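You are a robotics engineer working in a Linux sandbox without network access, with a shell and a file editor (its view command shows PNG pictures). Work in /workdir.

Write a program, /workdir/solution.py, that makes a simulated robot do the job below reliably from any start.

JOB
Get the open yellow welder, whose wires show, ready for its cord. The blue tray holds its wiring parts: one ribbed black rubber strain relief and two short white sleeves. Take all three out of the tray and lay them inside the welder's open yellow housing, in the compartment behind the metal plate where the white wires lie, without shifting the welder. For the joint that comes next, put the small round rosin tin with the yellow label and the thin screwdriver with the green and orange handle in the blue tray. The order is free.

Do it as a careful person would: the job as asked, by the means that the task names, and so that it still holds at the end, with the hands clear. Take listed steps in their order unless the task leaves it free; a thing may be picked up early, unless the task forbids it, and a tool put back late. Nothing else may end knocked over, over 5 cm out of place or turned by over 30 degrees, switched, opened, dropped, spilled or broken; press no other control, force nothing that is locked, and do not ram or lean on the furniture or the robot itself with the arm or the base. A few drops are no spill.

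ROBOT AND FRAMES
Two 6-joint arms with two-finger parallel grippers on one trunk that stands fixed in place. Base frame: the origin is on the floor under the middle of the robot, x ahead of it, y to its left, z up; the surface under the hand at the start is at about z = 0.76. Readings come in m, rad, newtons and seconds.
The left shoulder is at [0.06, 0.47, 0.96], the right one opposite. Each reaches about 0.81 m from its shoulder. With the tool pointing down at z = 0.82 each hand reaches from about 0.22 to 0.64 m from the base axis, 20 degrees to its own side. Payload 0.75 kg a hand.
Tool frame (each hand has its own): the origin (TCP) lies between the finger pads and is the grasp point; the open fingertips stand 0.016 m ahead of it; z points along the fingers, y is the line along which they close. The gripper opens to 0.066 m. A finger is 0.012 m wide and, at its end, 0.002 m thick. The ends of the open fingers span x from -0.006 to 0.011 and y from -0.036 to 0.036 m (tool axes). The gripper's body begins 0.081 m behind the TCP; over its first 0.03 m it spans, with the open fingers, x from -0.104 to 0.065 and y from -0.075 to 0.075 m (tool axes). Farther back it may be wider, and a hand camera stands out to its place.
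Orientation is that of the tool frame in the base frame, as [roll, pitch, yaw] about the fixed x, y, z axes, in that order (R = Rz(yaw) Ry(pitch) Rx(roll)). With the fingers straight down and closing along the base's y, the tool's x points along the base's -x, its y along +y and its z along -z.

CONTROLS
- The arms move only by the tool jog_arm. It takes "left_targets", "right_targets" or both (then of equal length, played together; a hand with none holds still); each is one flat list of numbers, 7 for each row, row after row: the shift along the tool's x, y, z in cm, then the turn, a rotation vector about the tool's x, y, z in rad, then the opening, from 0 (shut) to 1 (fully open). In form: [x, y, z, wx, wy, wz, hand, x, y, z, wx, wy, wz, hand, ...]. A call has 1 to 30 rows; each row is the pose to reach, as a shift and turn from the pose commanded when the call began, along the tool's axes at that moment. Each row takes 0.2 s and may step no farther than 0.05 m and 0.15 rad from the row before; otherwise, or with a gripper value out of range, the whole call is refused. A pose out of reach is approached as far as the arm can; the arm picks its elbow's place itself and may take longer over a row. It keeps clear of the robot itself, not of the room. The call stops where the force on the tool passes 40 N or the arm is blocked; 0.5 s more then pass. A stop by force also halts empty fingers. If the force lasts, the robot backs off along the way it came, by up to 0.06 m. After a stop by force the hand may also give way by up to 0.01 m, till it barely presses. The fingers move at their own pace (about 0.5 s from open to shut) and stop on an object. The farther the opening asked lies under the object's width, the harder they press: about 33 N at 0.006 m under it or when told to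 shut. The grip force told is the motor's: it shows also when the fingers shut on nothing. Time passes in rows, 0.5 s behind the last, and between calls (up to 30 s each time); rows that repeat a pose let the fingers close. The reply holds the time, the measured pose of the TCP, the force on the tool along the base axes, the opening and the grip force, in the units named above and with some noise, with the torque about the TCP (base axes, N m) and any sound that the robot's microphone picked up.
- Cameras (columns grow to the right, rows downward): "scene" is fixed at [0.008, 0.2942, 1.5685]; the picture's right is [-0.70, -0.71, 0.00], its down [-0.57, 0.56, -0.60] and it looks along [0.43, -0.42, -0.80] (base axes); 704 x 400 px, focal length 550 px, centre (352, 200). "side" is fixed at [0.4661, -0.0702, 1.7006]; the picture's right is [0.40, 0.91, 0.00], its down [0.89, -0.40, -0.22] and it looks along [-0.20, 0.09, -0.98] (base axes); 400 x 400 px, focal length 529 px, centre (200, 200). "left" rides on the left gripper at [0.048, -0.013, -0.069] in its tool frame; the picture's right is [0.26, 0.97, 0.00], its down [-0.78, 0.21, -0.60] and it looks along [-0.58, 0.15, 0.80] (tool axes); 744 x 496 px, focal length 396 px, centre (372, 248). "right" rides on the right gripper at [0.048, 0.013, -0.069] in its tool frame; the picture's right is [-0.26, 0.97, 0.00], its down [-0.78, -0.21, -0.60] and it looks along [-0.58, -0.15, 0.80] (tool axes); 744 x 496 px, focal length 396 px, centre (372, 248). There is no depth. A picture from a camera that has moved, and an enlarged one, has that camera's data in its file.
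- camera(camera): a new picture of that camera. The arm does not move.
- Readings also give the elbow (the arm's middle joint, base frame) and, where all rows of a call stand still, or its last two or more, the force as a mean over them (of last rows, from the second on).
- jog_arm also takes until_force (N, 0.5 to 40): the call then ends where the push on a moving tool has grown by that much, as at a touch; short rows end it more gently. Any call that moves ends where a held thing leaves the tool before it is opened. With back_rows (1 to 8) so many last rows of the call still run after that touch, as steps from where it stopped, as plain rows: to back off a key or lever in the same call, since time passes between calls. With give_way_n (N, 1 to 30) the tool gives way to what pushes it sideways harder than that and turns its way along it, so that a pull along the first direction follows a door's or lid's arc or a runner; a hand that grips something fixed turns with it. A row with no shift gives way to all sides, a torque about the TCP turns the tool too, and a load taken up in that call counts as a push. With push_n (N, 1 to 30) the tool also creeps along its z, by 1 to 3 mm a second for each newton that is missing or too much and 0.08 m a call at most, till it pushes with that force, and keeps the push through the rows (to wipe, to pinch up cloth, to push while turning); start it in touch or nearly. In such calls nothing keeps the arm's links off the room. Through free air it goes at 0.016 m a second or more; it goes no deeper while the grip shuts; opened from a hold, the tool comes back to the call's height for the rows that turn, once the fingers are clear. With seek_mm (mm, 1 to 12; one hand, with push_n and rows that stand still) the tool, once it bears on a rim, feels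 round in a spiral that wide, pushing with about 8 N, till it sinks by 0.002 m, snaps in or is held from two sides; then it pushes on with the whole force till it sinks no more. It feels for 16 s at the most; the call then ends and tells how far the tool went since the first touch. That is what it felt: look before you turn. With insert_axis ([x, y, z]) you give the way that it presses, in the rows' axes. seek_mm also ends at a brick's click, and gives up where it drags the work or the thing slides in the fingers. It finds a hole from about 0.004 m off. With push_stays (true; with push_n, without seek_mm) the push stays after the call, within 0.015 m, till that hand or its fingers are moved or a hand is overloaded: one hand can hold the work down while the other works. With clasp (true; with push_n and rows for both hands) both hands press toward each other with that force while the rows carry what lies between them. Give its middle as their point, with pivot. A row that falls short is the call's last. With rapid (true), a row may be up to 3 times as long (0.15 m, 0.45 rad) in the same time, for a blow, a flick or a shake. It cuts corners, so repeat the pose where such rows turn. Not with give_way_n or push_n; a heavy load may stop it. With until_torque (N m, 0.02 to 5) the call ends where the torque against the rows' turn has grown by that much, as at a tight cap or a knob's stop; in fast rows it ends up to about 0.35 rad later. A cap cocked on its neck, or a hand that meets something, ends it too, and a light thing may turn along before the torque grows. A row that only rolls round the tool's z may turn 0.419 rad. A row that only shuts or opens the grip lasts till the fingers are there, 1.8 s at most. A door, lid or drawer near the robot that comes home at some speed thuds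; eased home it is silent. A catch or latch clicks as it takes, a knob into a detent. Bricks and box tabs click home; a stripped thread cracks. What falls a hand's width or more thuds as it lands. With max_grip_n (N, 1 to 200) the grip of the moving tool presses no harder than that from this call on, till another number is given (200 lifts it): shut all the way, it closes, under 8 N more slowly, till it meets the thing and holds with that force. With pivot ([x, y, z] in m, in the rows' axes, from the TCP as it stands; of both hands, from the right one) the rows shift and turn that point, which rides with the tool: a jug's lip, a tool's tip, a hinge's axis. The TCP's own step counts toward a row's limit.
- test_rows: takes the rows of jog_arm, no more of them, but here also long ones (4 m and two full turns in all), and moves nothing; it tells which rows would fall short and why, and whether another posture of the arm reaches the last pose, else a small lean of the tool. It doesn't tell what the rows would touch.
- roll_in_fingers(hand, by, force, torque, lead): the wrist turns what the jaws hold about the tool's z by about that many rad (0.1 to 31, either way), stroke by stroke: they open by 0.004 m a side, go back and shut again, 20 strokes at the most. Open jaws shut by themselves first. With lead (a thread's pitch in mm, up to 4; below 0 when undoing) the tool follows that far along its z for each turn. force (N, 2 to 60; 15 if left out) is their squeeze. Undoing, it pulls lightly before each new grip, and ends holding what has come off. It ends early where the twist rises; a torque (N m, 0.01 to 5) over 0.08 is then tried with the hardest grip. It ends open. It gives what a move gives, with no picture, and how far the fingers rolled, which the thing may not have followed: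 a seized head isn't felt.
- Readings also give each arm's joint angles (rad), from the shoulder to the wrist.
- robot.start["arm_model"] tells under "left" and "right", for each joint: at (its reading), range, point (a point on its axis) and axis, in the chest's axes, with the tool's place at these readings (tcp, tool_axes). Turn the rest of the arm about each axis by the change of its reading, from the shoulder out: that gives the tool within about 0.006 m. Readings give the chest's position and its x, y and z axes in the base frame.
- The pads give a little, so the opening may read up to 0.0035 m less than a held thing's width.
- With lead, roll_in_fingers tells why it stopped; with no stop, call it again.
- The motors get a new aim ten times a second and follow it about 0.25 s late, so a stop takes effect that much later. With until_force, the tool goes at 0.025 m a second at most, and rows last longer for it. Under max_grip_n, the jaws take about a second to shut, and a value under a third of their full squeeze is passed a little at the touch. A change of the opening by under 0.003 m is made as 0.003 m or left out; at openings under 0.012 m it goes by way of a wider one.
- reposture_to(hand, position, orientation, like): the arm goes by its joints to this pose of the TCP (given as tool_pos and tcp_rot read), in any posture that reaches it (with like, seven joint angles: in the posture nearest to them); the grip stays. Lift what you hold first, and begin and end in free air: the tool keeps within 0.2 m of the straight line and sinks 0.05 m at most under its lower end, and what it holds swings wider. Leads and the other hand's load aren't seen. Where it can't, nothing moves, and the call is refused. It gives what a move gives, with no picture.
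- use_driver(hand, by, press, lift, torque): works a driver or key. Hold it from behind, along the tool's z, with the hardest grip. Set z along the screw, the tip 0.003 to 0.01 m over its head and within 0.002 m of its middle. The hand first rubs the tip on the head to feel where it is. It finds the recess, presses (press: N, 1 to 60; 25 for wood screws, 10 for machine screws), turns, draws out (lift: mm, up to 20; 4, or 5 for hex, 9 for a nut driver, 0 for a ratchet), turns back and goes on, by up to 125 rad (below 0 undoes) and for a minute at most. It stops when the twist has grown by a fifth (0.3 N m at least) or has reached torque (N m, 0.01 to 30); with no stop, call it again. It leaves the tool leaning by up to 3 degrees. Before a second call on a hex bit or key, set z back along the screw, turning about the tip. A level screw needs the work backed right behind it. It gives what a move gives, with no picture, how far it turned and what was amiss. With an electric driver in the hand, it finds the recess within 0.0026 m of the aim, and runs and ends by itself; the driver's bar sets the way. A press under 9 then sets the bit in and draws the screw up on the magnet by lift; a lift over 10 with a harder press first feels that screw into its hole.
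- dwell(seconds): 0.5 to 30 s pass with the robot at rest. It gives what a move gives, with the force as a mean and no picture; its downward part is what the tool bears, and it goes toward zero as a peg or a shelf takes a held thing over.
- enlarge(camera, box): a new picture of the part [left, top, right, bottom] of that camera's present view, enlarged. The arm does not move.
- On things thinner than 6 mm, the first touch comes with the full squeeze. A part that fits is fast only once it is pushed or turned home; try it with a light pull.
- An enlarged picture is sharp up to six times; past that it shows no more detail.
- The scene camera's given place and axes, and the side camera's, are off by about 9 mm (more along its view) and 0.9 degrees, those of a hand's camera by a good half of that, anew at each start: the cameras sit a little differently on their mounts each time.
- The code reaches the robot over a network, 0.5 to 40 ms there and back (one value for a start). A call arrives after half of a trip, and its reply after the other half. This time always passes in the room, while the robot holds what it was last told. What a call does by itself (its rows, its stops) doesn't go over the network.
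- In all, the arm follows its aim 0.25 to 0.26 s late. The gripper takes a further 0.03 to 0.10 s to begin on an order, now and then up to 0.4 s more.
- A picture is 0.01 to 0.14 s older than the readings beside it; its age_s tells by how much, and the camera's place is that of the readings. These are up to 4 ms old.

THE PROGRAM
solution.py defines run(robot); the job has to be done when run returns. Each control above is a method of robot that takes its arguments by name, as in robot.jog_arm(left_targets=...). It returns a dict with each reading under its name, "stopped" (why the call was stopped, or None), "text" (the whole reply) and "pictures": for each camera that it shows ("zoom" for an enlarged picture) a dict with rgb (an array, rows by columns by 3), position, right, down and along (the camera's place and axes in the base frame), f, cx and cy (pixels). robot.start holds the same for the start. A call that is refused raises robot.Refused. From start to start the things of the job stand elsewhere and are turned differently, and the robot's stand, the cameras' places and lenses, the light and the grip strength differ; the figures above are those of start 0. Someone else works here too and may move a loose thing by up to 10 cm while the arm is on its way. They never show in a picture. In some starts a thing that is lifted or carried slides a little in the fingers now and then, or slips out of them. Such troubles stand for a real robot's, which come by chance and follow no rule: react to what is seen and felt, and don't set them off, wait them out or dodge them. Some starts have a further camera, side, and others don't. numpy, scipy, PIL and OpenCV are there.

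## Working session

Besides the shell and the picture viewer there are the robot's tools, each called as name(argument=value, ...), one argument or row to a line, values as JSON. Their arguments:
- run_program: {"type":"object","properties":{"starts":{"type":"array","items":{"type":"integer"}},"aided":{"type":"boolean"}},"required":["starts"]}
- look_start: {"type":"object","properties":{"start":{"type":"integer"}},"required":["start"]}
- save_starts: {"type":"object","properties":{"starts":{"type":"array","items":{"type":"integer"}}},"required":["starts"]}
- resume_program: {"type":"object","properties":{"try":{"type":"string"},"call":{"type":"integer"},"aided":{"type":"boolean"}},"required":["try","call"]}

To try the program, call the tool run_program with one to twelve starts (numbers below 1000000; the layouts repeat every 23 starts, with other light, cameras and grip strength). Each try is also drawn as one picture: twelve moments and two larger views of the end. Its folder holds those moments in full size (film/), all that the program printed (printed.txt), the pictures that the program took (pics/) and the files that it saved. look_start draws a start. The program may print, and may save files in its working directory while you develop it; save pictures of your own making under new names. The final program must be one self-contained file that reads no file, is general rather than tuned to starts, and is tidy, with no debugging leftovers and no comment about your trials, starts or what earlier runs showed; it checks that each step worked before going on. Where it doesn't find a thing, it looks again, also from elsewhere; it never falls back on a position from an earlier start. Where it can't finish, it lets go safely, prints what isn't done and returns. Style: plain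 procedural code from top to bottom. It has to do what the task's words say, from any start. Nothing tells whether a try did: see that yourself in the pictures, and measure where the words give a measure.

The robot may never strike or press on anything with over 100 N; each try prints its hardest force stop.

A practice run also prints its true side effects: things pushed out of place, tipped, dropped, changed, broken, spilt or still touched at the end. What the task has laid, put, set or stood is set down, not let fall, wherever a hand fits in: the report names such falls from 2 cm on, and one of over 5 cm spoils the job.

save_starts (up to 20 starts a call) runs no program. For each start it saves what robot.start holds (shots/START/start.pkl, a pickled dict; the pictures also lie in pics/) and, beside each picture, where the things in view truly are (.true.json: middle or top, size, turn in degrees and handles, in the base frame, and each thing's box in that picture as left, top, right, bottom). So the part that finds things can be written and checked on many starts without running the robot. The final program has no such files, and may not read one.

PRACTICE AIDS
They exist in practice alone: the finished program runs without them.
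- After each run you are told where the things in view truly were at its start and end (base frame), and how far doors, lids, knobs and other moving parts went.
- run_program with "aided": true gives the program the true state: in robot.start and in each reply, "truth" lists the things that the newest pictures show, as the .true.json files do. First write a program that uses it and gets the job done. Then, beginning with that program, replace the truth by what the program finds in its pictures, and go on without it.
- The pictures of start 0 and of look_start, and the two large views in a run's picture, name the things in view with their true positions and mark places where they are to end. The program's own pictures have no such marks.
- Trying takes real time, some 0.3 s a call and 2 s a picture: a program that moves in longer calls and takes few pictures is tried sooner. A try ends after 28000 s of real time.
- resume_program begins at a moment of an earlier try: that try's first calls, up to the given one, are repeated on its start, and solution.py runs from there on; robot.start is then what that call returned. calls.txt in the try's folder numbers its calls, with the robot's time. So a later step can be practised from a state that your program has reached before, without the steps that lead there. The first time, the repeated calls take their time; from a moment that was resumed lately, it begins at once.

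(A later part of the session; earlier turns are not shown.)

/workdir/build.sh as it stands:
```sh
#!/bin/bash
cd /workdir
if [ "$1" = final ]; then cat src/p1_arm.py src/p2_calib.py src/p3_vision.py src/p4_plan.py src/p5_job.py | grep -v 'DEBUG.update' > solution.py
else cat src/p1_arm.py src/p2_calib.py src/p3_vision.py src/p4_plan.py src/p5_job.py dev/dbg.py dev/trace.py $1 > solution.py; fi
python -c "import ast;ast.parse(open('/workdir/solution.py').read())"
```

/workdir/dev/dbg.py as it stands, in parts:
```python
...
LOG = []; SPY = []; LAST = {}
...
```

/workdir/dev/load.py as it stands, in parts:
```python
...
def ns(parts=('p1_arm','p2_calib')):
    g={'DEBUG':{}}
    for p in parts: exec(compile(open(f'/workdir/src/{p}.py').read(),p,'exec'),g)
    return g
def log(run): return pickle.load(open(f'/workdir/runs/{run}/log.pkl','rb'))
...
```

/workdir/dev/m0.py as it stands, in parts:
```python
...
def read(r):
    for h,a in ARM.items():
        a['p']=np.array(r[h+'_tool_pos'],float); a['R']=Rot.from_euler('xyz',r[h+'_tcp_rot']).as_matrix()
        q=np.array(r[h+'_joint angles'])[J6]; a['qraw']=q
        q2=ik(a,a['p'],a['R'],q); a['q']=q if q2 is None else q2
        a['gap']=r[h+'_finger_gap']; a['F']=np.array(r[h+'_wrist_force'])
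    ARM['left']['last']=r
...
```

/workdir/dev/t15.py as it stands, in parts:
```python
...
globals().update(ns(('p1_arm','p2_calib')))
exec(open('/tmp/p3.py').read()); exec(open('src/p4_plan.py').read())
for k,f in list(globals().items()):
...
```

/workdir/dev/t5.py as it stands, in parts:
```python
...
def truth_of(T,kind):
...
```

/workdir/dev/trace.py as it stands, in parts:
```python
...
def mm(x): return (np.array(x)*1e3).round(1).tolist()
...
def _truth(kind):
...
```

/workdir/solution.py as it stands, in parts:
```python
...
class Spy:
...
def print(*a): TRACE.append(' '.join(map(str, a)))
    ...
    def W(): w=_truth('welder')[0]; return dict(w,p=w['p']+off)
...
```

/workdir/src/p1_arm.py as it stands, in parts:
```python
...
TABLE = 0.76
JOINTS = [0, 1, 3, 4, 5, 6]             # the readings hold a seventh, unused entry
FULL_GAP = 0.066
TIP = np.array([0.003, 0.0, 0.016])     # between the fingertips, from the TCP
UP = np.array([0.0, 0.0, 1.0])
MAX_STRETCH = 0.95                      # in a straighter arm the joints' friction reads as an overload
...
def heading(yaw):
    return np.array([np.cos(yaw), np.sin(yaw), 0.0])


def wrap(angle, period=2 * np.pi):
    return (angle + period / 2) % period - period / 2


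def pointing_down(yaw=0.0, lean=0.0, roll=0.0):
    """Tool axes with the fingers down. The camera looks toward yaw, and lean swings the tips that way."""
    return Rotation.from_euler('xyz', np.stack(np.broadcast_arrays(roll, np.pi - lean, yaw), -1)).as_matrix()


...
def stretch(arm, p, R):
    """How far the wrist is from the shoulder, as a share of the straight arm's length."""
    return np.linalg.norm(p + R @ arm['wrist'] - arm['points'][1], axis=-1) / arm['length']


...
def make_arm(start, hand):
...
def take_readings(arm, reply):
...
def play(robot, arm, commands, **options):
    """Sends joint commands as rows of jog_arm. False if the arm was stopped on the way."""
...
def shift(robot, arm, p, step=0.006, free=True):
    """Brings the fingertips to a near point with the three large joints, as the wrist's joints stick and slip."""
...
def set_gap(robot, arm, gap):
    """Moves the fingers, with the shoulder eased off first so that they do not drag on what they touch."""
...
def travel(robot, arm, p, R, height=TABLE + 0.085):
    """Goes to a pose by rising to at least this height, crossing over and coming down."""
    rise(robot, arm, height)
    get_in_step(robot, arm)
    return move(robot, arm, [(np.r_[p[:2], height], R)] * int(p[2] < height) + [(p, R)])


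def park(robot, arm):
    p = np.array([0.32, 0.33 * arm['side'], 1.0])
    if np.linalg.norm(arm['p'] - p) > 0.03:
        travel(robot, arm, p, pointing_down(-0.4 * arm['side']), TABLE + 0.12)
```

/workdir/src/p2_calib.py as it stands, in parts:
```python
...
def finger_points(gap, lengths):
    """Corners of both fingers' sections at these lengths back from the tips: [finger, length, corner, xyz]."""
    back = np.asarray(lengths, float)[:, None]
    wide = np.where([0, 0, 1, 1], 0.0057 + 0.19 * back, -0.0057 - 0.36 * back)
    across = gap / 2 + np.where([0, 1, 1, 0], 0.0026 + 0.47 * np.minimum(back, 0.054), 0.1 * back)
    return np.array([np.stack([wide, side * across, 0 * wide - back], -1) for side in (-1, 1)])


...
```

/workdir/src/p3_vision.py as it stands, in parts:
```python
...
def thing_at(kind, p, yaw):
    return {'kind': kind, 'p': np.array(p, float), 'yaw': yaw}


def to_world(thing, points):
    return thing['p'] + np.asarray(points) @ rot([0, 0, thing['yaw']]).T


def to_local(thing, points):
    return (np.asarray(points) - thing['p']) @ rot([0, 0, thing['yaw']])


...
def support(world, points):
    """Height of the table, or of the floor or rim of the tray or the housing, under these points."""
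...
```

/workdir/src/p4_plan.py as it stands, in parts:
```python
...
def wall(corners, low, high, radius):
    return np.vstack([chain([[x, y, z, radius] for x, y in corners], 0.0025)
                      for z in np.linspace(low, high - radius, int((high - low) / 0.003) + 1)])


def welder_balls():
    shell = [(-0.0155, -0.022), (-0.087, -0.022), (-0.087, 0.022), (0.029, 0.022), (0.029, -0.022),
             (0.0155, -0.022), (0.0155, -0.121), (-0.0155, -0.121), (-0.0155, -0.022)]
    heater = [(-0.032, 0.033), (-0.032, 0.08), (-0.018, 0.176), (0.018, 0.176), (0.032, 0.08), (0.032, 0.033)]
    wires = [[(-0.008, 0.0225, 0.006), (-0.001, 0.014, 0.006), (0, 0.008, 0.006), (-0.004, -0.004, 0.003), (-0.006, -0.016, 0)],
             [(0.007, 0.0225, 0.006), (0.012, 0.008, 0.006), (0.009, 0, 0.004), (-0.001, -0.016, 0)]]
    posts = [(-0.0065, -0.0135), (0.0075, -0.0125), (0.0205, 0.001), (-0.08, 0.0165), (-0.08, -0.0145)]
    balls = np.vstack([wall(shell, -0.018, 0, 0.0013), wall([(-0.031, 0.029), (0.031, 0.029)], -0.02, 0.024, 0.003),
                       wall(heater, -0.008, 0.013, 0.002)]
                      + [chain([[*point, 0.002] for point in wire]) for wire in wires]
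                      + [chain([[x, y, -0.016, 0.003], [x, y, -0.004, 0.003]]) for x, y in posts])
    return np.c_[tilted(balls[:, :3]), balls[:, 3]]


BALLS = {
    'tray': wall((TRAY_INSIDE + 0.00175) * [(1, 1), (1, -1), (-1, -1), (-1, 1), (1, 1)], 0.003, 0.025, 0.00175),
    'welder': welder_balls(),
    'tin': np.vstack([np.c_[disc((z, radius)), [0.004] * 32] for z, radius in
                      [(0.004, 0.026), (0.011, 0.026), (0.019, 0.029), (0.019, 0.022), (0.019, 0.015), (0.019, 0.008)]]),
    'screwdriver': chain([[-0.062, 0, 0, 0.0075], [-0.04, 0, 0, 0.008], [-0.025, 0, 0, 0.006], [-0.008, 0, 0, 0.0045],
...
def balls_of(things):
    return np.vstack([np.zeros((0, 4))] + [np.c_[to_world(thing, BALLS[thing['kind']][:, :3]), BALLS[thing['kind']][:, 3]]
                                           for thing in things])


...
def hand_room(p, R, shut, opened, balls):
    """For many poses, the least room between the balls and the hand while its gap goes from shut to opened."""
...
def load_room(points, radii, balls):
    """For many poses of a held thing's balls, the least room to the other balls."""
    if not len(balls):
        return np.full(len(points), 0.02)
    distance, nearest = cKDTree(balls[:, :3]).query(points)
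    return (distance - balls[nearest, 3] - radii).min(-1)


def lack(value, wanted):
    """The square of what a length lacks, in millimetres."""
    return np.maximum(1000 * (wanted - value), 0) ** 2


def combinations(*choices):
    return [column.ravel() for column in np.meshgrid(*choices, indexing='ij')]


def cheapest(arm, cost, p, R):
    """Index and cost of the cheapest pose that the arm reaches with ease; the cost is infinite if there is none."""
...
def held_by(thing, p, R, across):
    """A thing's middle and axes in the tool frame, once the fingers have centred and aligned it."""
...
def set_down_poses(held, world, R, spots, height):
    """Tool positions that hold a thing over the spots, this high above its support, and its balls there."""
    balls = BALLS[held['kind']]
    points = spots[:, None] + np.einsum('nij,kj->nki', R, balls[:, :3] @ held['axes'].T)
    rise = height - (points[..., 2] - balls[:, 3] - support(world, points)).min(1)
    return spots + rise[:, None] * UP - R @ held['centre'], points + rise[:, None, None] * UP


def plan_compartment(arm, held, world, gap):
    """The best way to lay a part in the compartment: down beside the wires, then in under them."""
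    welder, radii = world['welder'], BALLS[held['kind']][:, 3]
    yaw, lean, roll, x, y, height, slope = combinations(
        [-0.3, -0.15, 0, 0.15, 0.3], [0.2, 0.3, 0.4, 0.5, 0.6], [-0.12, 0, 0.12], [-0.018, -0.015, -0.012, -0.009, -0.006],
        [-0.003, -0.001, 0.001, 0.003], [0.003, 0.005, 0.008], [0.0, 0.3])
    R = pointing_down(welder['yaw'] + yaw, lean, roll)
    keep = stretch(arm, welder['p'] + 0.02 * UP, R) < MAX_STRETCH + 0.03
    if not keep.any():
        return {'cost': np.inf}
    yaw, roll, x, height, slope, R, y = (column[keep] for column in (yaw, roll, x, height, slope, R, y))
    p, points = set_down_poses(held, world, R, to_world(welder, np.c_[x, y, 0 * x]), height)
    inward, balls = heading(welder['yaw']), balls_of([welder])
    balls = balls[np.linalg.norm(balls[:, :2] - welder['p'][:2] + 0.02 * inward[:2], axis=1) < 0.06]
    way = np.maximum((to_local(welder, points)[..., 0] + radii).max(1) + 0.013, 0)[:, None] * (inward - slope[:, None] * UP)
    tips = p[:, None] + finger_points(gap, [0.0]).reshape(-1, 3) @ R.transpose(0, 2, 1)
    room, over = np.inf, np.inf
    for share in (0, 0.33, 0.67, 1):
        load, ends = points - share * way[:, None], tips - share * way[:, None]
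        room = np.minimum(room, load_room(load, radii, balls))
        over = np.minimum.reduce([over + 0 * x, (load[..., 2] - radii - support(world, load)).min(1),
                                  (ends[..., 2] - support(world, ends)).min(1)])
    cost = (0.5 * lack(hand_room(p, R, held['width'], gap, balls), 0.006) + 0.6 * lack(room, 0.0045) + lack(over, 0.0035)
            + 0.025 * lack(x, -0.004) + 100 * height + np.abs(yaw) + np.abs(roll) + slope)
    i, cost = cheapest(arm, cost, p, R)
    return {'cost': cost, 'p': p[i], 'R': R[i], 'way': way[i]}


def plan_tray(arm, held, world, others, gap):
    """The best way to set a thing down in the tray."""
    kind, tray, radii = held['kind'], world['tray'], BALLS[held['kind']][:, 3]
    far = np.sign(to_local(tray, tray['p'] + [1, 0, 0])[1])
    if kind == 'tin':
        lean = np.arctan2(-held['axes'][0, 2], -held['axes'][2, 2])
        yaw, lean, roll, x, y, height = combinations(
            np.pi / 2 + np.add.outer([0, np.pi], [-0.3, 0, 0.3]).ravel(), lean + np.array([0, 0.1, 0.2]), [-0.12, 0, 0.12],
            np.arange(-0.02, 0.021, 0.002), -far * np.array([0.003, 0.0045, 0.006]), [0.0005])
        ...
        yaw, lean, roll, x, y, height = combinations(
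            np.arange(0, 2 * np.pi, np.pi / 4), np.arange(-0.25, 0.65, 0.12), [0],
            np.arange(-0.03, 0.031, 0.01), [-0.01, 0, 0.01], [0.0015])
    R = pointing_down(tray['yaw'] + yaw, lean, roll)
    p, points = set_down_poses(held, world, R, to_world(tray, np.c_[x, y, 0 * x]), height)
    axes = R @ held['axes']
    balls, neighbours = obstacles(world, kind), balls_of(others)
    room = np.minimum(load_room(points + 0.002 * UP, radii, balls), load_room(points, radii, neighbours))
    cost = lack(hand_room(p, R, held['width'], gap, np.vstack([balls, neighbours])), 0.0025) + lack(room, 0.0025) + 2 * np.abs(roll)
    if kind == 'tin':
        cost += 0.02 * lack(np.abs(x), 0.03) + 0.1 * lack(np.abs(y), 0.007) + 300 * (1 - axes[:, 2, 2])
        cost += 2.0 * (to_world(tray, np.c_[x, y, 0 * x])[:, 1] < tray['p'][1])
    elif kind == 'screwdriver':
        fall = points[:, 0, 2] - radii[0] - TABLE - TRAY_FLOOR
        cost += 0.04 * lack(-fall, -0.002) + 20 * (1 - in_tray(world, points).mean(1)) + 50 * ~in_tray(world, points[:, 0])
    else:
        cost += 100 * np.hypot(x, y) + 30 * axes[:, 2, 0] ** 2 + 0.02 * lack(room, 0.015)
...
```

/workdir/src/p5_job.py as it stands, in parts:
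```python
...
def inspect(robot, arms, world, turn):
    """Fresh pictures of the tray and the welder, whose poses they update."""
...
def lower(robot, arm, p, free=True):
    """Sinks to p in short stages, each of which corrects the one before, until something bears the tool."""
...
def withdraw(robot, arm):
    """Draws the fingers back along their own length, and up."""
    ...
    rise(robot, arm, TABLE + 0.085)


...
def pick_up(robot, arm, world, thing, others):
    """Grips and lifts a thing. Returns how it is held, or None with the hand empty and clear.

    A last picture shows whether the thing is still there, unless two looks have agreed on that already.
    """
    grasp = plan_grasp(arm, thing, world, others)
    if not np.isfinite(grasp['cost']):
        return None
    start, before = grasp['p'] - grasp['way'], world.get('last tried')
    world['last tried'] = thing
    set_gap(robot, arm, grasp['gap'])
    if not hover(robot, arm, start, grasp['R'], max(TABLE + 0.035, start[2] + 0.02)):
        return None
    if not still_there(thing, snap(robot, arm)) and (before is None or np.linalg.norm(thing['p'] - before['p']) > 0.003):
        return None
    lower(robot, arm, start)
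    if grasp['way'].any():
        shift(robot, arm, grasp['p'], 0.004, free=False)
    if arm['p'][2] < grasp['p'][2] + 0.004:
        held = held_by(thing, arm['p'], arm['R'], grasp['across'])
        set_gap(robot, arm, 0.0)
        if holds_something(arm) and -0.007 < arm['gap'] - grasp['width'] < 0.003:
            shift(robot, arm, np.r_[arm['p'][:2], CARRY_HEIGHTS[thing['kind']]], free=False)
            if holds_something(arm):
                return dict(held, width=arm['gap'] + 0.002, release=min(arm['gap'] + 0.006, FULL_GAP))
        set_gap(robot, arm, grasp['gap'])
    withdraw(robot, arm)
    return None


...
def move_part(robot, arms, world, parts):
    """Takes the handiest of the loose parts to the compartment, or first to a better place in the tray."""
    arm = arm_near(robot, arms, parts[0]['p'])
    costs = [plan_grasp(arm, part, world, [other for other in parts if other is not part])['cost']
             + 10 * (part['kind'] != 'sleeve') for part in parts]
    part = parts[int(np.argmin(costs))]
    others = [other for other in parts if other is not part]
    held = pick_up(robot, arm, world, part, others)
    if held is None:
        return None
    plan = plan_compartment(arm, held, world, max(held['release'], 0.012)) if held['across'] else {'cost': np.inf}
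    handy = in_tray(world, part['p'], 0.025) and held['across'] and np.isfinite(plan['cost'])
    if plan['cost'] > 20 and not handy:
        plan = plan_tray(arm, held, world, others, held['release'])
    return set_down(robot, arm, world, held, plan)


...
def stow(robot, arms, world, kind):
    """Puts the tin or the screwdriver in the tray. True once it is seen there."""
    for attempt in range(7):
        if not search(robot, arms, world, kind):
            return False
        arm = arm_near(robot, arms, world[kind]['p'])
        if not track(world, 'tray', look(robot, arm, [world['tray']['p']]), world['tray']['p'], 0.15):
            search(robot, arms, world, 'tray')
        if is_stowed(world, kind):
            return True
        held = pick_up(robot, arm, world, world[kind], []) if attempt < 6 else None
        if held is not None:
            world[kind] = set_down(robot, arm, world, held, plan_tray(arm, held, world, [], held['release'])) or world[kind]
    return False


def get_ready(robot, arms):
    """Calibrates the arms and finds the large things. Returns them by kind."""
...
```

View /workdir/view/a.png

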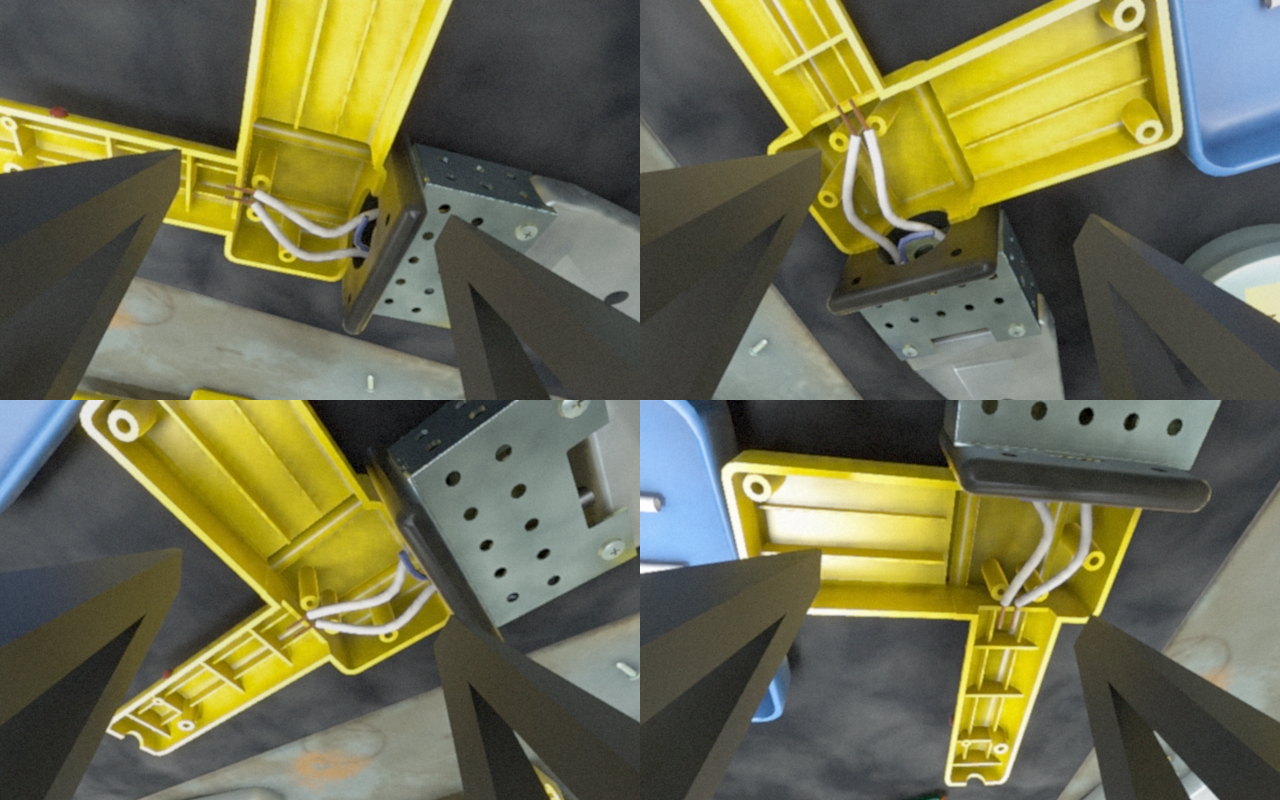

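```bash
cd /workdir && cat > dev/x1.py <<'E'
def show(r):
    T={t['name']:t for t in r['truth']}
    print(r['time'],r['left_finger_gap'],r['left_tool_pos'],[(k[:6],T[k]['centre'],T[k]['yaw']) for k in ('open welder','spare strain relief')])
def run(robot):
    for gaps in ([0.0035,0.007,0.0105,0.0105],[0.014]*2,[0.0175]*2):
        show(robot.jog_arm(left_targets=[x for g in gaps for x in [0,0,0,0,0,0,g/0.066]]))
E
cp dev/x1.py solution.py
```

```text
(no output)
```

resume_program(
  try="016_start3",
  call=142,
  aided=true,
)

```text
start 3: the program ran to its end; ended at 245 s after 3 calls; force stops 0; side effects: welder is still touched; picture: runs/021_start3/film.png
truly, at the start (base frame, m): spare strain relief middle [0.37, -0.02, 0.772], turned -90.0 degrees; open welder middle [0.473, 0.063, 0.786], turned -90.0 degrees; insulating sleeve middle [0.37, 0.01, 0.766], turned 0.0 degrees; insulating sleeve middle [0.37, 0.035, 0.766], turned 0.0 degrees; rosin tin middle [0.39, 0.14, 0.77], turned -90.0 degrees; parts tray middle [0.365, 0.009, 0.772], turned -90.0 degrees; small screwdriver middle [0.437, -0.217, 0.766], turned -153.0 degrees; rosin tin lid middle [0.39, 0.14, 0.779], turned -90.0 degrees; short screw middle [0.635, 0.11, 0.762], turned 20.0 degrees; heater plate middle [0.647, -0.209, 0.771], turned -92.0 degrees; housing cover middle [0.698, 0.144, 0.808], turned -86.0 degrees
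truly, at the end (base frame, m): spare strain relief middle [0.494, 0.043, 0.775], turned 0.0 degrees; open welder middle [0.472, 0.06, 0.786], turned -89.0 degrees; insulating sleeve middle [0.489, 0.029, 0.772], turned 8.0 degrees; insulating sleeve middle [0.491, 0.051, 0.769], turned -1.0 degrees; parts tray middle [0.365, 0.009, 0.772], turned -90.0 degrees; small screwdriver middle [0.437, -0.217, 0.766], turned -153.0 degrees; rosin tin lid middle [0.39, 0.14, 0.779], turned -90.0 degrees; housing cover middle [0.698, 0.144, 0.808], turned -86.0 degrees; housing cover middle [0.767, -0.022, 0.773], turned -82.0 degrees; heater plate middle [0.647, -0.209, 0.771], turned -92.0 degrees; closed welder middle [0.694, 0.218, 0.786], turned -86.0 degrees; heater plate middle [0.716, -0.227, 0.771], turned -91.0 degrees; heater plate middle [0.784, -0.186, 0.771], turned -88.0 degrees
242.8 0.0104 [0.4691, 0.0306, 0.7977] [('open w', [0.473, 0.058, 0.786], -89.0), ('spare ', [0.492, 0.037, 0.777], -5.0)]
243.8 0.0144 [0.4691, 0.0304, 0.7978] [('open w', [0.473, 0.058, 0.786], -89.0), ('spare ', [0.494, 0.042, 0.776], 0.0)]
244.7 0.0173 [0.4688, 0.0306, 0.7988] [('open w', [0.472, 0.06, 0.786], -89.0), ('spare ', [0.494, 0.043, 0.775], 0.0)]
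```

```bash
cd /workdir && python - <<'E'
import sys; sys.path.insert(0,'dev')
from load import *
for run,rng in (('019_start3',(188,202,217,230)),('016_start3',range(47,200))):
  L,D=log(run)
  for i in rng:
    if i>=len(L): break
    n,kw,r=L[i]
    if n!='jog_arm' or 'left_targets' not in kw: continue
    g=np.array(kw['left_targets']).reshape(-1,7)[:,6]*66
    if abs(L[i-1][2].get('left_finger_gap',np.nan)-r['left_finger_gap'])>0.001: print(run,i,g.round(1),round(r['time']-L[i-1][2]['time'],2),L[i-1][2]['left_finger_gap'],r['left_finger_gap'])
E
```

```text
019_start3 188 [13. 13. 13.] 1.4 0.0 0.013
019_start3 202 [10. 10. 10.] 1.3 0.0 0.01
019_start3 217 [16. 16. 16.] 1.3 0.0 0.016
019_start3 230 [ 4.  8. 13. 13.] 1.5 0.0 0.013
016_start3 48 [19. 19. 19.] 1.6 0.066 0.0192
016_start3 60 [0. 0. 0.] 1.4 0.0192 0.0031
016_start3 73 [9.1 9.1 9.1] 1.4 0.0031 0.0082
016_start3 85 [13. 13. 13.] 1.3 0.0082 0.0132
016_start3 95 [0. 0. 0.] 1.3 0.0132 0.0031
016_start3 108 [9.1 9.1 9.1] 1.3 0.0031 0.0082
016_start3 121 [22.5 22.5 22.5] 1.3 0.0082 0.0222
016_start3 131 [0. 0. 0.] 1.3 0.0222 0.007
016_start3 143 [13. 13. 13.] 1.4 0.007 0.013
016_start3 173 [0. 0. 0.] 1.4 0.066 0.0634
016_start3 186 [66. 66. 66.] 1.1 0.0632 0.066
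```

```bash
cd /workdir && cat > dev/x2.py <<'E'
def _run(robot):
    arms=[make_arm(robot.start,h) for h in ('left','right')]
    world=get_ready(robot,arms); a=arms[0]
    V=inspect(robot,arms,world,0.0)
    off=(world['welder']['p']-_truth('welder')[0]['p'])
    def T(): w=_truth('tray')[0]; return dict(w,p=w['p']+off)
    side=1
    for gaps,back,opt in (([13]*2,8,{}),([13]*2,4,{}),([9]*2,6,{}),([9]*2,3,{}),([6]*2,4,{}),([5,9,9],3,{}),([4,8,12,12],3,{}),([6.5,13,13],4,{}),([3.5,7,7],1,{}),([1.5,1.5],3,{}),([9]*2,3,{'max_grip_n':8}),([13]*2,4,{'max_grip_n':8})):
        t=T(); side=-side; x=0.0 ; p=to_world(t,[x,side*0.030,0.018]); R=pointing_down(wrap(t['yaw'],np.pi),0.0)
        if opt: a['gap_asked']=0.0; play(robot,a,[a['command']]*6,**opt)
        set_gap(robot,a,0.0); travel(robot,a,p+UP*0.02,R,TABLE+0.045); lower(robot,a,p)
        shift(robot,a,to_world(t,[x,side*0.040,0.018]),0.003,free=False); c=to_local(T(),a['p'])
        shift(robot,a,to_world(T(),[x,c[1]-side*back*1e-3,0.018]),0.003); set_gap(robot,a,0.0)
        b=to_local(T(),a['p']); t0=LOG[-1][2]['time']
        a['gap_asked']=gaps[-1]*1e-3
        r=robot.jog_arm(left_targets=[x for g in gaps for x in [0,0,0,0,0,0,g/66]]); take_readings(a,r); e=to_local(T(),a['p'])
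        print('open',gaps,opt,'clear',mm(side*(c-b)[1]),'after',mm(side*(c-e)[1]),'gap',a['gap'],round(r['time']-t0,1)); withdraw(robot,a)
    park(robot,a)
E
./build.sh dev/x2.py
```

```text
(no output)
```

run_program(
  starts=[3],
  aided=true,
)

```text
start 3: the program ran to its end; ended at 328 s after 208 calls; force stops 0; side effects: none; picture: runs/022_start3/film.png
truly, at the start (base frame, m): spare strain relief middle [0.37, -0.02, 0.772], turned -90.0 degrees; open welder middle [0.473, 0.063, 0.786], turned -90.0 degrees; insulating sleeve middle [0.37, 0.01, 0.766], turned 0.0 degrees; insulating sleeve middle [0.37, 0.035, 0.766], turned 0.0 degrees; rosin tin middle [0.39, 0.14, 0.77], turned -90.0 degrees; parts tray middle [0.365, 0.009, 0.772], turned -90.0 degrees; small screwdriver middle [0.437, -0.217, 0.766], turned -153.0 degrees; rosin tin lid middle [0.39, 0.14, 0.779], turned -90.0 degrees; short screw middle [0.635, 0.11, 0.762], turned 20.0 degrees; heater plate middle [0.647, -0.209, 0.771], turned -92.0 degrees; housing cover middle [0.698, 0.144, 0.808], turned -86.0 degrees
truly, at the end (base frame, m): spare strain relief middle [0.381, -0.023, 0.771], turned -90.0 degrees; open welder middle [0.478, 0.064, 0.786], turned -88.0 degrees; insulating sleeve middle [0.376, 0.009, 0.766], turned 1.0 degrees; insulating sleeve middle [0.377, 0.034, 0.766], turned 1.0 degrees; rosin tin middle [0.39, 0.14, 0.77], turned -90.0 degrees; parts tray middle [0.372, 0.006, 0.772], turned -89.0 degrees; small screwdriver middle [0.437, -0.217, 0.766], turned -153.0 degrees; rosin tin lid middle [0.39, 0.14, 0.779], turned -90.0 degrees; short screw middle [0.66, 0.39, 0.762], turned 160.0 degrees; heater plate middle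 [0.647, -0.209, 0.771], turned -92.0 degrees
truly, parts that move: pliers handle turns from 0 (shut) to 28 (open) degrees: 0 at the start, 0 to 0 on the way, 0 at the end
 0.0]
   ## call 139 parts tray moved [-3.0, 0.0, 0.0]
open [4, 8, 12, 12] {} clear 5.2 after 7.7 gap 0.0119 1.3
   ## call 152 parts tray moved [5.0, 0.0, 0.0]
open [6.5, 13, 13] {} clear 4.0 after 8.1 gap 0.013 1.5
   ## call 165 parts tray moved [-10.0, 0.0, 0.0]
open [3.5, 7, 7] {} clear 1.0 after 10.2 gap 0.006 1.3
   ## call 177 parts tray moved [6.0, -1.0, -1.0]
open [1.5, 1.5] {} clear 2.2 after 7.2 gap 0.002 1.0
   ## call 189 parts tray moved [-2.0, 0.0, 0.0]
   ## call 192 parts tray moved [-3.0, 0.0, 0.0]
open [9, 9] {'max_grip_n': 8} clear 4.5 after 6.9 gap 0.01 1.2
   ## call 204 parts tray moved [7.0, 1.0, 0.0]
open [13, 13] {'max_grip_n': 8} clear 4.1 after 10.3 gap 0.013 1.1
```

```bash
cd /workdir && R=$(ls runs | tail -1); grep -E "^(probe|open|!!|Trace)" runs/$R/trace.txt | cut -c1-200
```

```text
open [13, 13] {} clear 8.2 after 9.7 gap 0.013 1.1
open [13, 13] {} clear 4.2 after 9.2 gap 0.013 1.1
open [9, 9] {} clear 7.3 after 7.4 gap 0.01 0.9
open [9, 9] {} clear 4.6 after 11.0 gap 0.01 1.1
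open [6, 6] {} clear 4.6 after 6.7 gap 0.006 1.1
open [5, 9, 9] {} clear 3.4 after 6.5 gap 0.008 1.3
open [4, 8, 12, 12] {} clear 5.2 after 7.7 gap 0.0119 1.3
open [6.5, 13, 13] {} clear 4.0 after 8.1 gap 0.013 1.5
open [3.5, 7, 7] {} clear 1.0 after 10.2 gap 0.006 1.3
open [1.5, 1.5] {} clear 2.2 after 7.2 gap 0.002 1.0
open [9, 9] {'max_grip_n': 8} clear 4.5 after 6.9 gap 0.01 1.2
open [13, 13] {'max_grip_n': 8} clear 4.1 after 10.3 gap 0.013 1.1
```

```bash
cd /workdir && cat dev/t9.py && python - <<'E'
import re
p='src/p4_plan.py'; s=open(p).read()
s=s.replace("""                       wall(heater, -0.008, 0.013, 0.002)]
""","""                       wall(heater, -0.008, 0.013, 0.002)]
                      + [wall([(-0.085, y), (-0.0265, y)], -0.016, top, 0.001) for y, top in ribs]
""")
s=s.replace("""    balls = np.vstack([wall(shell,""","""    ribs = [(-0.007, -0.0075), (0.007, -0.011)]
    balls = np.vstack([wall(shell,""")
a=s.index("def plan_compartment"); b=s.index("def plan_tray")
s=s[:a]+'''def plan_compartment(arm, held, world):
    """The best way to lay a part in the compartment: down beside the wires, then in under them."""
    welder, radii = world['welder'], BALLS[held['kind']][:, 3]
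    yaw, lean, roll, x, y, height, slope = combinations(
        [-0.3, -0.15, 0, 0.15], [0.1, 0.2, 0.3, 0.4, 0.5, 0.6], [-0.12, 0, 0.12], np.arange(-0.015, 0.001, 0.003),
        [-0.002, 0, 0.002, 0.004, 0.006], [0.003, 0.005, 0.007, 0.009], [0.0, 0.3])
    R = pointing_down(welder['yaw'] + yaw, lean, roll)
    p, points = set_down_poses(held, world, R, to_world(welder, np.c_[x, y, 0 * x]), height)
    inward, balls = heading(welder['yaw']), balls_of([welder])
    balls = balls[np.linalg.norm(balls[:, :2] - welder['p'][:2] + 0.02 * inward[:2], axis=1) < 0.06]
    way = np.maximum((to_local(welder, points)[..., 0] + radii).max(1) + 0.013, 0)[:, None] * (inward - slope[:, None] * UP)
    tips = p[:, None] + finger_points(held['swing'], [0.0]).reshape(-1, 3) @ R.transpose(0, 2, 1)
    room, over = np.inf, np.inf
    for share in (0, 0.33, 0.67, 1):
        load, ends = points - share * way[:, None], tips - share * way[:, None]
        room = np.minimum(room, load_room(load, radii, balls))
        over = np.minimum.reduce([over + 0 * x, (load[..., 2] - radii - support(world, load)).min(1),
                                  (ends[..., 2] - support(world, ends)).min(1)])
    cost = (0.6 * lack(room, 0.0045) + lack(over, 0.0035) + 0.025 * lack(x, -0.002)
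            + 100 * height + np.abs(yaw) + np.abs(roll) + slope)
    best = np.argsort(np.where(stretch(arm, p, R) < MAX_STRETCH, cost, np.inf))[:2500]
    cost, p, R, way = cost[best], p[best], R[best], way[best]
    room = np.minimum.reduce([hand_room(p - share * way, R, held['width'], gap, balls)
                              for share, gap in [(0, held['swing']), (0.25, held['width']), (0.6, held['width'])]])
    i, cost = cheapest(arm, cost + 0.5 * lack(room, 0.005), p, R)
    return {'cost': cost, 'p': p[i], 'R': R[i], 'way': way[i]}


'''+s[b:]
s=s.replace("def plan_tray(arm, held, world, others, gap):","def plan_tray(arm, held, world, others):").replace("held['width'], gap, np.vstack([balls, neighbours])), 0.0025)","held['width'], held['swing'], np.vstack([balls, neighbours])), 0.0025)")
open(p,'w').write(s)
p='src/p5_job.py'; s=open(p).read()
s=s.replace("""                return dict(held, width=arm['gap'] + 0.002, release=min(arm['gap'] + 0.006, FULL_GAP))
""","""                release = min(arm['gap'] + 0.0045, FULL_GAP)
                return dict(held, width=arm['gap'] + 0.002, release=release, swing=np.clip(release + OVERSHOOT, 0.013, FULL_GAP))
""")
s=s.replace("plan_compartment(arm, held, world, max(held['release'], 0.012))","plan_compartment(arm, held, world)").replace("others, held['release'])","others)").replace("[], held['release'])","[])")
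open(p,'w').write(s)
p='src/p1_arm.py'; s=open(p).read()
s=s.replace("FULL_GAP = 0.066\n","FULL_GAP = 0.066\nOVERSHOOT = 0.004                       # opening fingers swing this far past their aim\n")
open(p,'w').write(s)
E
cat > dev/t16.py <<'E'
import sys,time; sys.path.insert(0,'dev')
import t5
from load import *
globals().update(ns(('p1_arm','p2_calib','p3_vision','p4_plan','p5_job')))
def eul(R): r,p,y=Rotation.from_matrix(R).as_euler('xyz'); return np.array([wrap(y+np.pi),p,-wrap(r+np.pi)]).round(2)
for run in ('016_start1','016_start3'):
    L,D=log(run); a=D['arms'][0]; T=L[0][2]['truth']; W={k:t5.truth_of(T,k)[0] for k in ('tray','welder','tin')}
    for kind,x,w,dz in (('strain relief',0.017,0.007,-0.0045),('sleeve',-0.005,0.003,0.001),('sleeve',-0.002,0.003,0.001)):
        th=thing_at(kind,[0.4,0,0.77],np.pi if x>0 else 0); R=pointing_down(0,0.5); p=to_world(th,[x,0,-0.002 if x>0 else dz])
        held=held_by(th,p,R,True); held.update(width=w+0.002,release=w+0.0045,swing=max(w+0.0085,0.013))
        t=time.time(); P=plan_compartment(a,held,W); t=time.time()-t; w_=W['welder']; B=balls_of([w_])
        c=P['p']+P['R']@held['centre']; pts=c+BALLS[kind][:,:3]@held['axes'].T@P['R'].T
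        hr=[round(float(hand_room((P['p']-s*P['way'])[None],P['R'][None],held['width'],g,B)[0])*1e3,1) for s,g in ((0,held['swing']),(0,held['width']),(.3,held['width']),(.6,held['width']),(1,held['width']))]
        lr=[round(float(load_room((pts-s*P['way'])[None],BALLS[kind][:,3],B)[0])*1e3,1) for s in (0,.3,.6,1)]
        print(kind[:6],round(P['cost'],1),'c',(to_local(w_,c)*1e3).round(),'tip',(to_local(w_,P['p'])*1e3).round(),eul(P['R']),(P['way']*1e3).round(),'hand',hr,'load',lr,round(t,1))
E
python dev/t16.py
```

```text
import sys,json; sys.path.insert(0,'dev')
from load import *
import t5
globals().update(ns(('p1_arm','p2_calib','p3_vision','p4_plan')))
import time
def eul(R): r,p,y=Rotation.from_matrix(R).as_euler('xyz'); return np.array([wrap(y+np.pi),p,wrap(r+np.pi)*-1]).round(2)
def show(tag,pl,extra=''): print('   ',tag,round(pl['cost'],1),*( [eul(pl['R']),(pl['p']*1e3).round(1)] if np.isfinite(pl['cost']) else []),extra)
def world_of(s):
    st=pickle.load(open(f'shots/{s}/start.pkl','rb')); T=json.load(open(f'shots/{s}/pics/000_scene.true.json'))['things']
    for c in ('left','right','side'):
        try: T+=json.load(open(f'shots/{s}/pics/000_{c}.true.json'))['things']
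        except Exception: pass
    W={k:t5.truth_of(T,k)[0] for k in ('tray','welder','tin','screwdriver')}; W['screwdriver']['p'][2]=0.767
    parts=[]
    for k in PARTS:
        for t in t5.truth_of(T,k):
            if all(np.linalg.norm(t['p']-o['p'])>0.002 for o in parts): t['p'][2]=TABLE+TRAY_FLOOR+SHAPES[k]['rest']; parts.append(t)
    return [make_arm(st,h) for h in ('left','right')],W,parts
if __name__=='__main__':
  for s in map(int,sys.argv[1:]):
    arms,W,parts=world_of(s); print(s,W['welder']['p'],W['tray']['p']); laid=[]; a=arms[0]
    for i,th in enumerate(parts):
        t0=time.time(); g=plan_grasp(a,th,W,parts[i+1:]); h=dict(held_by(th,g['p'],g['R'],g['across']),width=g['width']); pl=plan_compartment(a,h,W,max(0.012,g['width']+0.004))
        laid.append(let_go_at(h,W,pl['p'],pl['R']))
        show(th['kind'][:6],g,(g['gap'].round(3),(h['centre']*1e3).round(1))); show('      ->',pl,((to_local(W['welder'],pl['p']+pl['R']@h['centre'])*1e3).round(1),(pl['way']*1e3).round(),round(time.time()-t0,1)))
strain 18.9 c [-15.   2.  26.] tip [-32.   3.  25.] [ 0.02  0.4  -0.12] [21.  0. -6.] hand [1.5, 3.8, 5.5, 7.3, 9.9] load [2.0, 1.5, 2.2, 5.9] 1.6
sleeve 10.7 c [-9.  2. 22.] tip [-14.   2.  23.] [ 0.17  0.6  -0.12] [17.  0. -5.] hand [1.4, 3.8, 2.3, 3.0, 4.6] load [5.9, 4.1, 5.1, 6.5] 1.1
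sleeve 9.1 c [-15.   2.  25.] tip [-17.   2.  26.] [ 0.17  0.6  -0.12] [11.  0.  0.] hand [3.1, 4.5, 3.3, 3.2, 3.3] load [3.5, 4.9, 4.9, 4.9] 1.0
strain 5.5 c [-9.  2. 24.] tip [-26.   0.  27.] [ 0.15  0.2  -0.12] [26.  0. -8.] hand [3.6, 4.3, 6.8, 9.4, 12.7] load [2.9, 3.3, 3.7, 5.9] 1.5
sleeve 5.6 c [-9.  2. 22.] tip [-14.   2.  24.] [-0.15  0.4   0.12] [17.  0. -5.] hand [3.1, 3.4, 4.3, 5.3, 7.0] load [6.4, 5.0, 6.0, 7.5] 1.0
sleeve 11.1 c [-9.  2. 22.] tip [-11.   2.  23.] [ 0.   0.6 -0. ] [17.  0. -5.] hand [1.0, 1.7, 3.4, 3.6, 5.0] load [5.4, 3.5, 4.6, 6.4] 1.0
```

```bash
cd /workdir && python - <<'E'
import json
d=json.load(open('shots/0/pics/000_side.true.json'))
print({k:v for k,v in d.items() if k!='things'})
for t in d['things']:
    if 'goal' in json.dumps(t) or 'welder' in t['name']: print(t)
E
cat >> dev/t16.py <<'E'
        for s,g in ((0,held['swing']),):
            B2=B[np.linalg.norm(B[:,:3]-P['p'],axis=1)<0.06]
            r=np.array([hand_room((P['p']-s*P['way'])[None],P['R'][None],held['width'],g,b[None])[0] for b in B2]); seen=[]
            for k in np.argsort(r):
                q=to_local(w_,B2[k,:3])*1e3
                if all(np.linalg.norm(q-o)>12 for o in seen) and r[k]<0.006: seen.append(q); print('      ',round(r[k]*1e3,1),q.round())
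E
python dev/t16.py
```

```text
{'time_s': 0.0}
{'name': 'open welder', 'centre': [0.473, 0.063, 0.786], 'size': [0.301, 0.121, 0.052], 'yaw': -90.0, 'tilt': 7, 'foot_top_z': [0.742, 0.829], 'box': [194, 257, 356, 347]}
{'name': 'closed welder', 'centre': [0.694, 0.218, 0.786], 'size': [0.301, 0.121, 0.052], 'yaw': -86.0, 'tilt': 7, 'foot_top_z': [0.742, 0.829], 'box': [365, 343, 391, 400]}
strain 18.9 c [-15.   2.  26.] tip [-32.   3.  25.] [ 0.02  0.4  -0.12] [21.  0. -6.] hand [1.5, 3.8, 5.5, 7.3, 9.9] load [2.0, 1.5, 2.2, 5.9] 1.5
       1.5 [-31.  31.  47.]
       1.9 [-39.  -8.  22.]
       3.6 [-41.  22.  26.]
       5.5 [-36.   6.  17.]
sleeve 10.7 c [-9.  2. 22.] tip [-14.   2.  23.] [ 0.17  0.6  -0.12] [17.  0. -5.] hand [1.4, 3.8, 2.3, 3.0, 4.6] load [5.9, 4.1, 5.1, 6.5] 1.1
       1.4 [-31.  31.  47.]
       3.2 [-5. -8. 32.]
       3.5 [-19.  31.  47.]
       3.8 [-27.  -8.  22.]
       4.2 [-31.  22.  26.]
       5.4 [-30. -22.  31.]
       5.7 [-26.   6.  17.]
sleeve 9.1 c [-15.   2.  25.] tip [-17.   2.  26.] [ 0.17  0.6  -0.12] [11.  0.  0.] hand [3.1, 4.5, 3.3, 3.2, 3.3] load [3.5, 4.9, 4.9, 4.9] 1.1
       3.1 [-31.  31.  47.]
       3.9 [-27.  -8.  22.]
       5.3 [-19.  31.  47.]
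       5.8 [-31.  22.  26.]
strain 5.5 c [-9.  2. 24.] tip [-26.   0.  27.] [ 0.15  0.2  -0.12] [26.  0. -8.] hand [3.6, 4.3, 6.8, 9.4, 12.7] load [2.9, 3.3, 3.7, 5.9] 1.5
       3.6 [-21.  31.  47.]
       3.9 [-29.  -8.  22.]
sleeve 5.6 c [-9.  2. 22.] tip [-14.   2.  24.] [-0.15  0.4   0.12] [17.  0. -5.] hand [3.1, 3.4, 4.3, 5.3, 7.0] load [6.4, 5.0, 6.0, 7.5] 1.6
       3.1 [ -7. -14.  27.]
       3.2 [-27.  -8.  22.]
       3.8 [-4. -3. 33.]
       4.1 [-31.  31.  47.]
       4.8 [-3. 17. 33.]
sleeve 11.1 c [-9.  2. 22.] tip [-11.   2.  23.] [ 0.   0.6 -0. ] [17.  0. -5.] hand [1.0, 1.7, 3.4, 3.6, 5.0] load [5.4, 3.5, 4.6, 6.4] 1.2
       1.0 [ -5. -10.  32.]
       2.0 [-31.  31.  47.]
       4.1 [-4. 19. 33.]
       4.5 [-23.  22.  26.]
       4.6 [-2.  3. 34.]
       4.9 [-27.  -8.  22.]
       5.0 [-19.  31.  47.]
       5.1 [-30. -22.  31.]
       5.7 [-31.  30.  32.]
```

```bash
cd /workdir && python - <<'E'
p='src/p4_plan.py'; s=open(p).read()
a=s.index("def plan_compartment"); b=s.index("def plan_tray")
s=s[:a]+'''def plan_compartment(arm, held, world):
    """The best way to lay a part in the compartment: down beside the wires, then in under them."""
    welder, radii = world['welder'], BALLS[held['kind']][:, 3]
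    inward, balls = heading(welder['yaw']), balls_of([welder])
    balls = balls[np.linalg.norm(balls[:, :2] - welder['p'][:2] + 0.025 * inward[:2], axis=1) < 0.042]
    yaw, lean, roll, x, y, height = combinations(
        [-0.3, -0.15, 0, 0.15], [0.1, 0.2, 0.3, 0.4, 0.5, 0.6, 0.7], [-0.12, 0, 0.12], np.arange(-0.015, -0.002, 0.003),
        [-0.004, -0.002, 0, 0.002, 0.004], [0.003, 0.005, 0.007, 0.009, 0.011])
    R = pointing_down(welder['yaw'] + yaw, lean, roll)
    p, points = set_down_poses(held, world, R, to_world(welder, np.c_[x, y, 0 * x]), height)
    tips = p[:, None] + finger_points(held['swing'], [0.0]).reshape(-1, 3) @ R.transpose(0, 2, 1)
    cost = (0.5 * lack(hand_room(p, R, held['width'], held['swing'], balls), 0.005) + 0.03 * lack(x, -0.002)
            + lack((tips[..., 2] - support(world, tips)).min(1), 0.0035) + 100 * height + np.abs(yaw) + np.abs(roll))
    rough = np.where(stretch(arm, p, R) < MAX_STRETCH, cost + 0.6 * lack(load_room(points, radii, balls), 0.0045), np.inf)
    best, slope = combinations(np.argsort(rough)[:400], [0.0, 0.2, 0.4])
    cost, p, R, points = cost[best], p[best], R[best], points[best]
    way = np.maximum((to_local(welder, points)[..., 0] + radii).max(1) + 0.013, 0)[:, None] * (inward - slope[:, None] * UP)
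    room, hand, over = np.full((3, len(p)), np.inf)
    for share in (0, 0.2, 0.45, 0.7, 1):
        load = points - share * way[:, None]
        room = np.minimum(room, load_room(load, radii, balls))
        hand = np.minimum(hand, hand_room(p - share * way, R, held['width'], held['width'], balls))
        over = np.minimum(over, (load[..., 2] - radii - support(world, load)).min(1))
    i, cost = cheapest(arm, cost + 0.6 * lack(room, 0.0045) + 0.5 * lack(hand, 0.004) + lack(over, 0.0035) + slope, p, R)
    return {'cost': cost, 'p': p[i], 'R': R[i], 'way': way[i]}


'''+s[b:]
open(p,'w').write(s)
E
python dev/t16.py | grep -v '^     '; python - <<'E'
import json,numpy as np
for s in range(23):
    T=[]
    for c in ('scene','left','right','side'):
        try: T+=json.load(open(f'/workdir/shots/{s}/pics/000_{c}.true.json'))['things']
        except Exception: pass
    g=lambda n:next(([round(x*1e3) for x in t['centre'][:2]]+[int(t['yaw'])] for t in T if t['name']==n),None)
    print(s,g('open welder'),g('parts tray'),g('rosin tin'),g('small screwdriver'))
E
```

```text
strain 17.8 c [-15.   2.  26.] tip [-32.   3.  25.] [ 0.02  0.4  -0.12] [21.  0. -4.] hand [1.5, 3.8, 4.9, 6.1, 7.8] load [2.0, 2.1, 3.1, 4.5] 0.7
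sleeve 9.3 c [-9.  2. 24.] tip [-14.   2.  25.] [ 0.17  0.6  -0.12] [17.  0. -3.] hand [2.3, 4.0, 3.4, 3.7, 4.9] load [4.3, 3.1, 4.6, 6.6] 0.7
sleeve 10.1 c [-15.   2.  25.] tip [-17.   2.  26.] [ 0.17  0.6  -0.12] [11.  0. -2.] hand [3.1, 4.5, 3.8, 4.2, 5.0] load [3.5, 4.4, 6.1, 6.4] 0.7
strain 5.9 c [-9.  2. 24.] tip [-26.   0.  27.] [ 0.15  0.2  -0.12] [ 26.   0. -10.] hand [3.6, 4.3, 7.7, 11.1, 15.6] load [2.9, 3.7, 4.2, 7.9] 0.6
sleeve 4.1 c [-9.  0. 25.] tip [-14.   1.  26.] [-0.3   0.4   0.12] [17.  0.  0.] hand [3.7, 3.8, 4.7, 4.7, 4.7] load [4.7, 5.1, 5.8, 4.8] 0.6
sleeve 5.9 c [-12.   0.  25.] tip [-14.   0.  26.] [-0.3   0.4   0.12] [14.  0.  0.] hand [3.5, 3.8, 4.0, 3.9, 3.9] load [4.9, 5.2, 5.8, 4.8] 0.6
0 [473, 63, -90] [365, 9, -90] [390, 140, -90] [437, -190, -82]
1 [539, 60, -89] [365, 9, -90] [390, 140, -90] [461, -286, -23]
2 [423, 113, -90] [315, 59, -90] [340, 190, -90] [448, -192, 28]
3 [473, 63, -90] [365, 9, -90] [390, 140, -90] [437, -217, -153]
4 [472, 114, -90] [365, 59, -90] [390, 190, -90] [472, -184, 120]
5 [523, 113, -90] [415, 59, -90] [440, 190, -90] [513, -180, 131]
6 [423, 113, -90] [315, 59, -90] [340, 190, -90] [438, -176, 27]
7 [522, 114, -90] [398, 77, 90] [440, 190, -90] [429, -329, -157]
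8 [422, 114, -90] [315, 59, -90] [340, 190, -90] [379, -173, -101]
9 [423, 113, -90] [315, 59, -90] [340, 190, -90] [451, -158, 50]
10 [506, 101, -90] [365, 59, -90] [390, 190, -90] [389, -202, -11]
11 [473, 63, -90] [365, 9, -90] [390, 140, -90] [386, -188, -74]
12 [522, 114, -90] [415, 59, -90] [440, 190, -90] [400, -135, -85]
13 [473, 63, -90] [365, 9, -90] [390, 140, -90] [391, -183, -149]
14 [512, 77, -90] [365, 9, -90] [390, 140, -90] [522, -285, -65]
15 [423, 113, -90] [315, 59, -90] [340, 190, -90] [472, -284, -91]
16 [472, 64, -90] [365, 9, -90] [390, 140, -90] [508, -209, -88]
17 [422, 114, -90] [315, 59, -90] [340, 190, -90] [373, -138, 113]
18 [522, 114, -90] [415, 59, -90] [440, 190, -90] [468, -208, 16]
19 [473, 113, -90] [365, 59, -90] [390, 190, -90] [387, -158, 28]
20 [423, 113, -90] [315, 59, -90] [340, 190, -90] [440, -131, 132]
21 [473, 63, -90] [365, 9, -90] [390, 140, -90] [462, -224, -125]
22 [472, 64, -90] [365, 9, -90] [390, 140, -90] [453, -156, -174]
```

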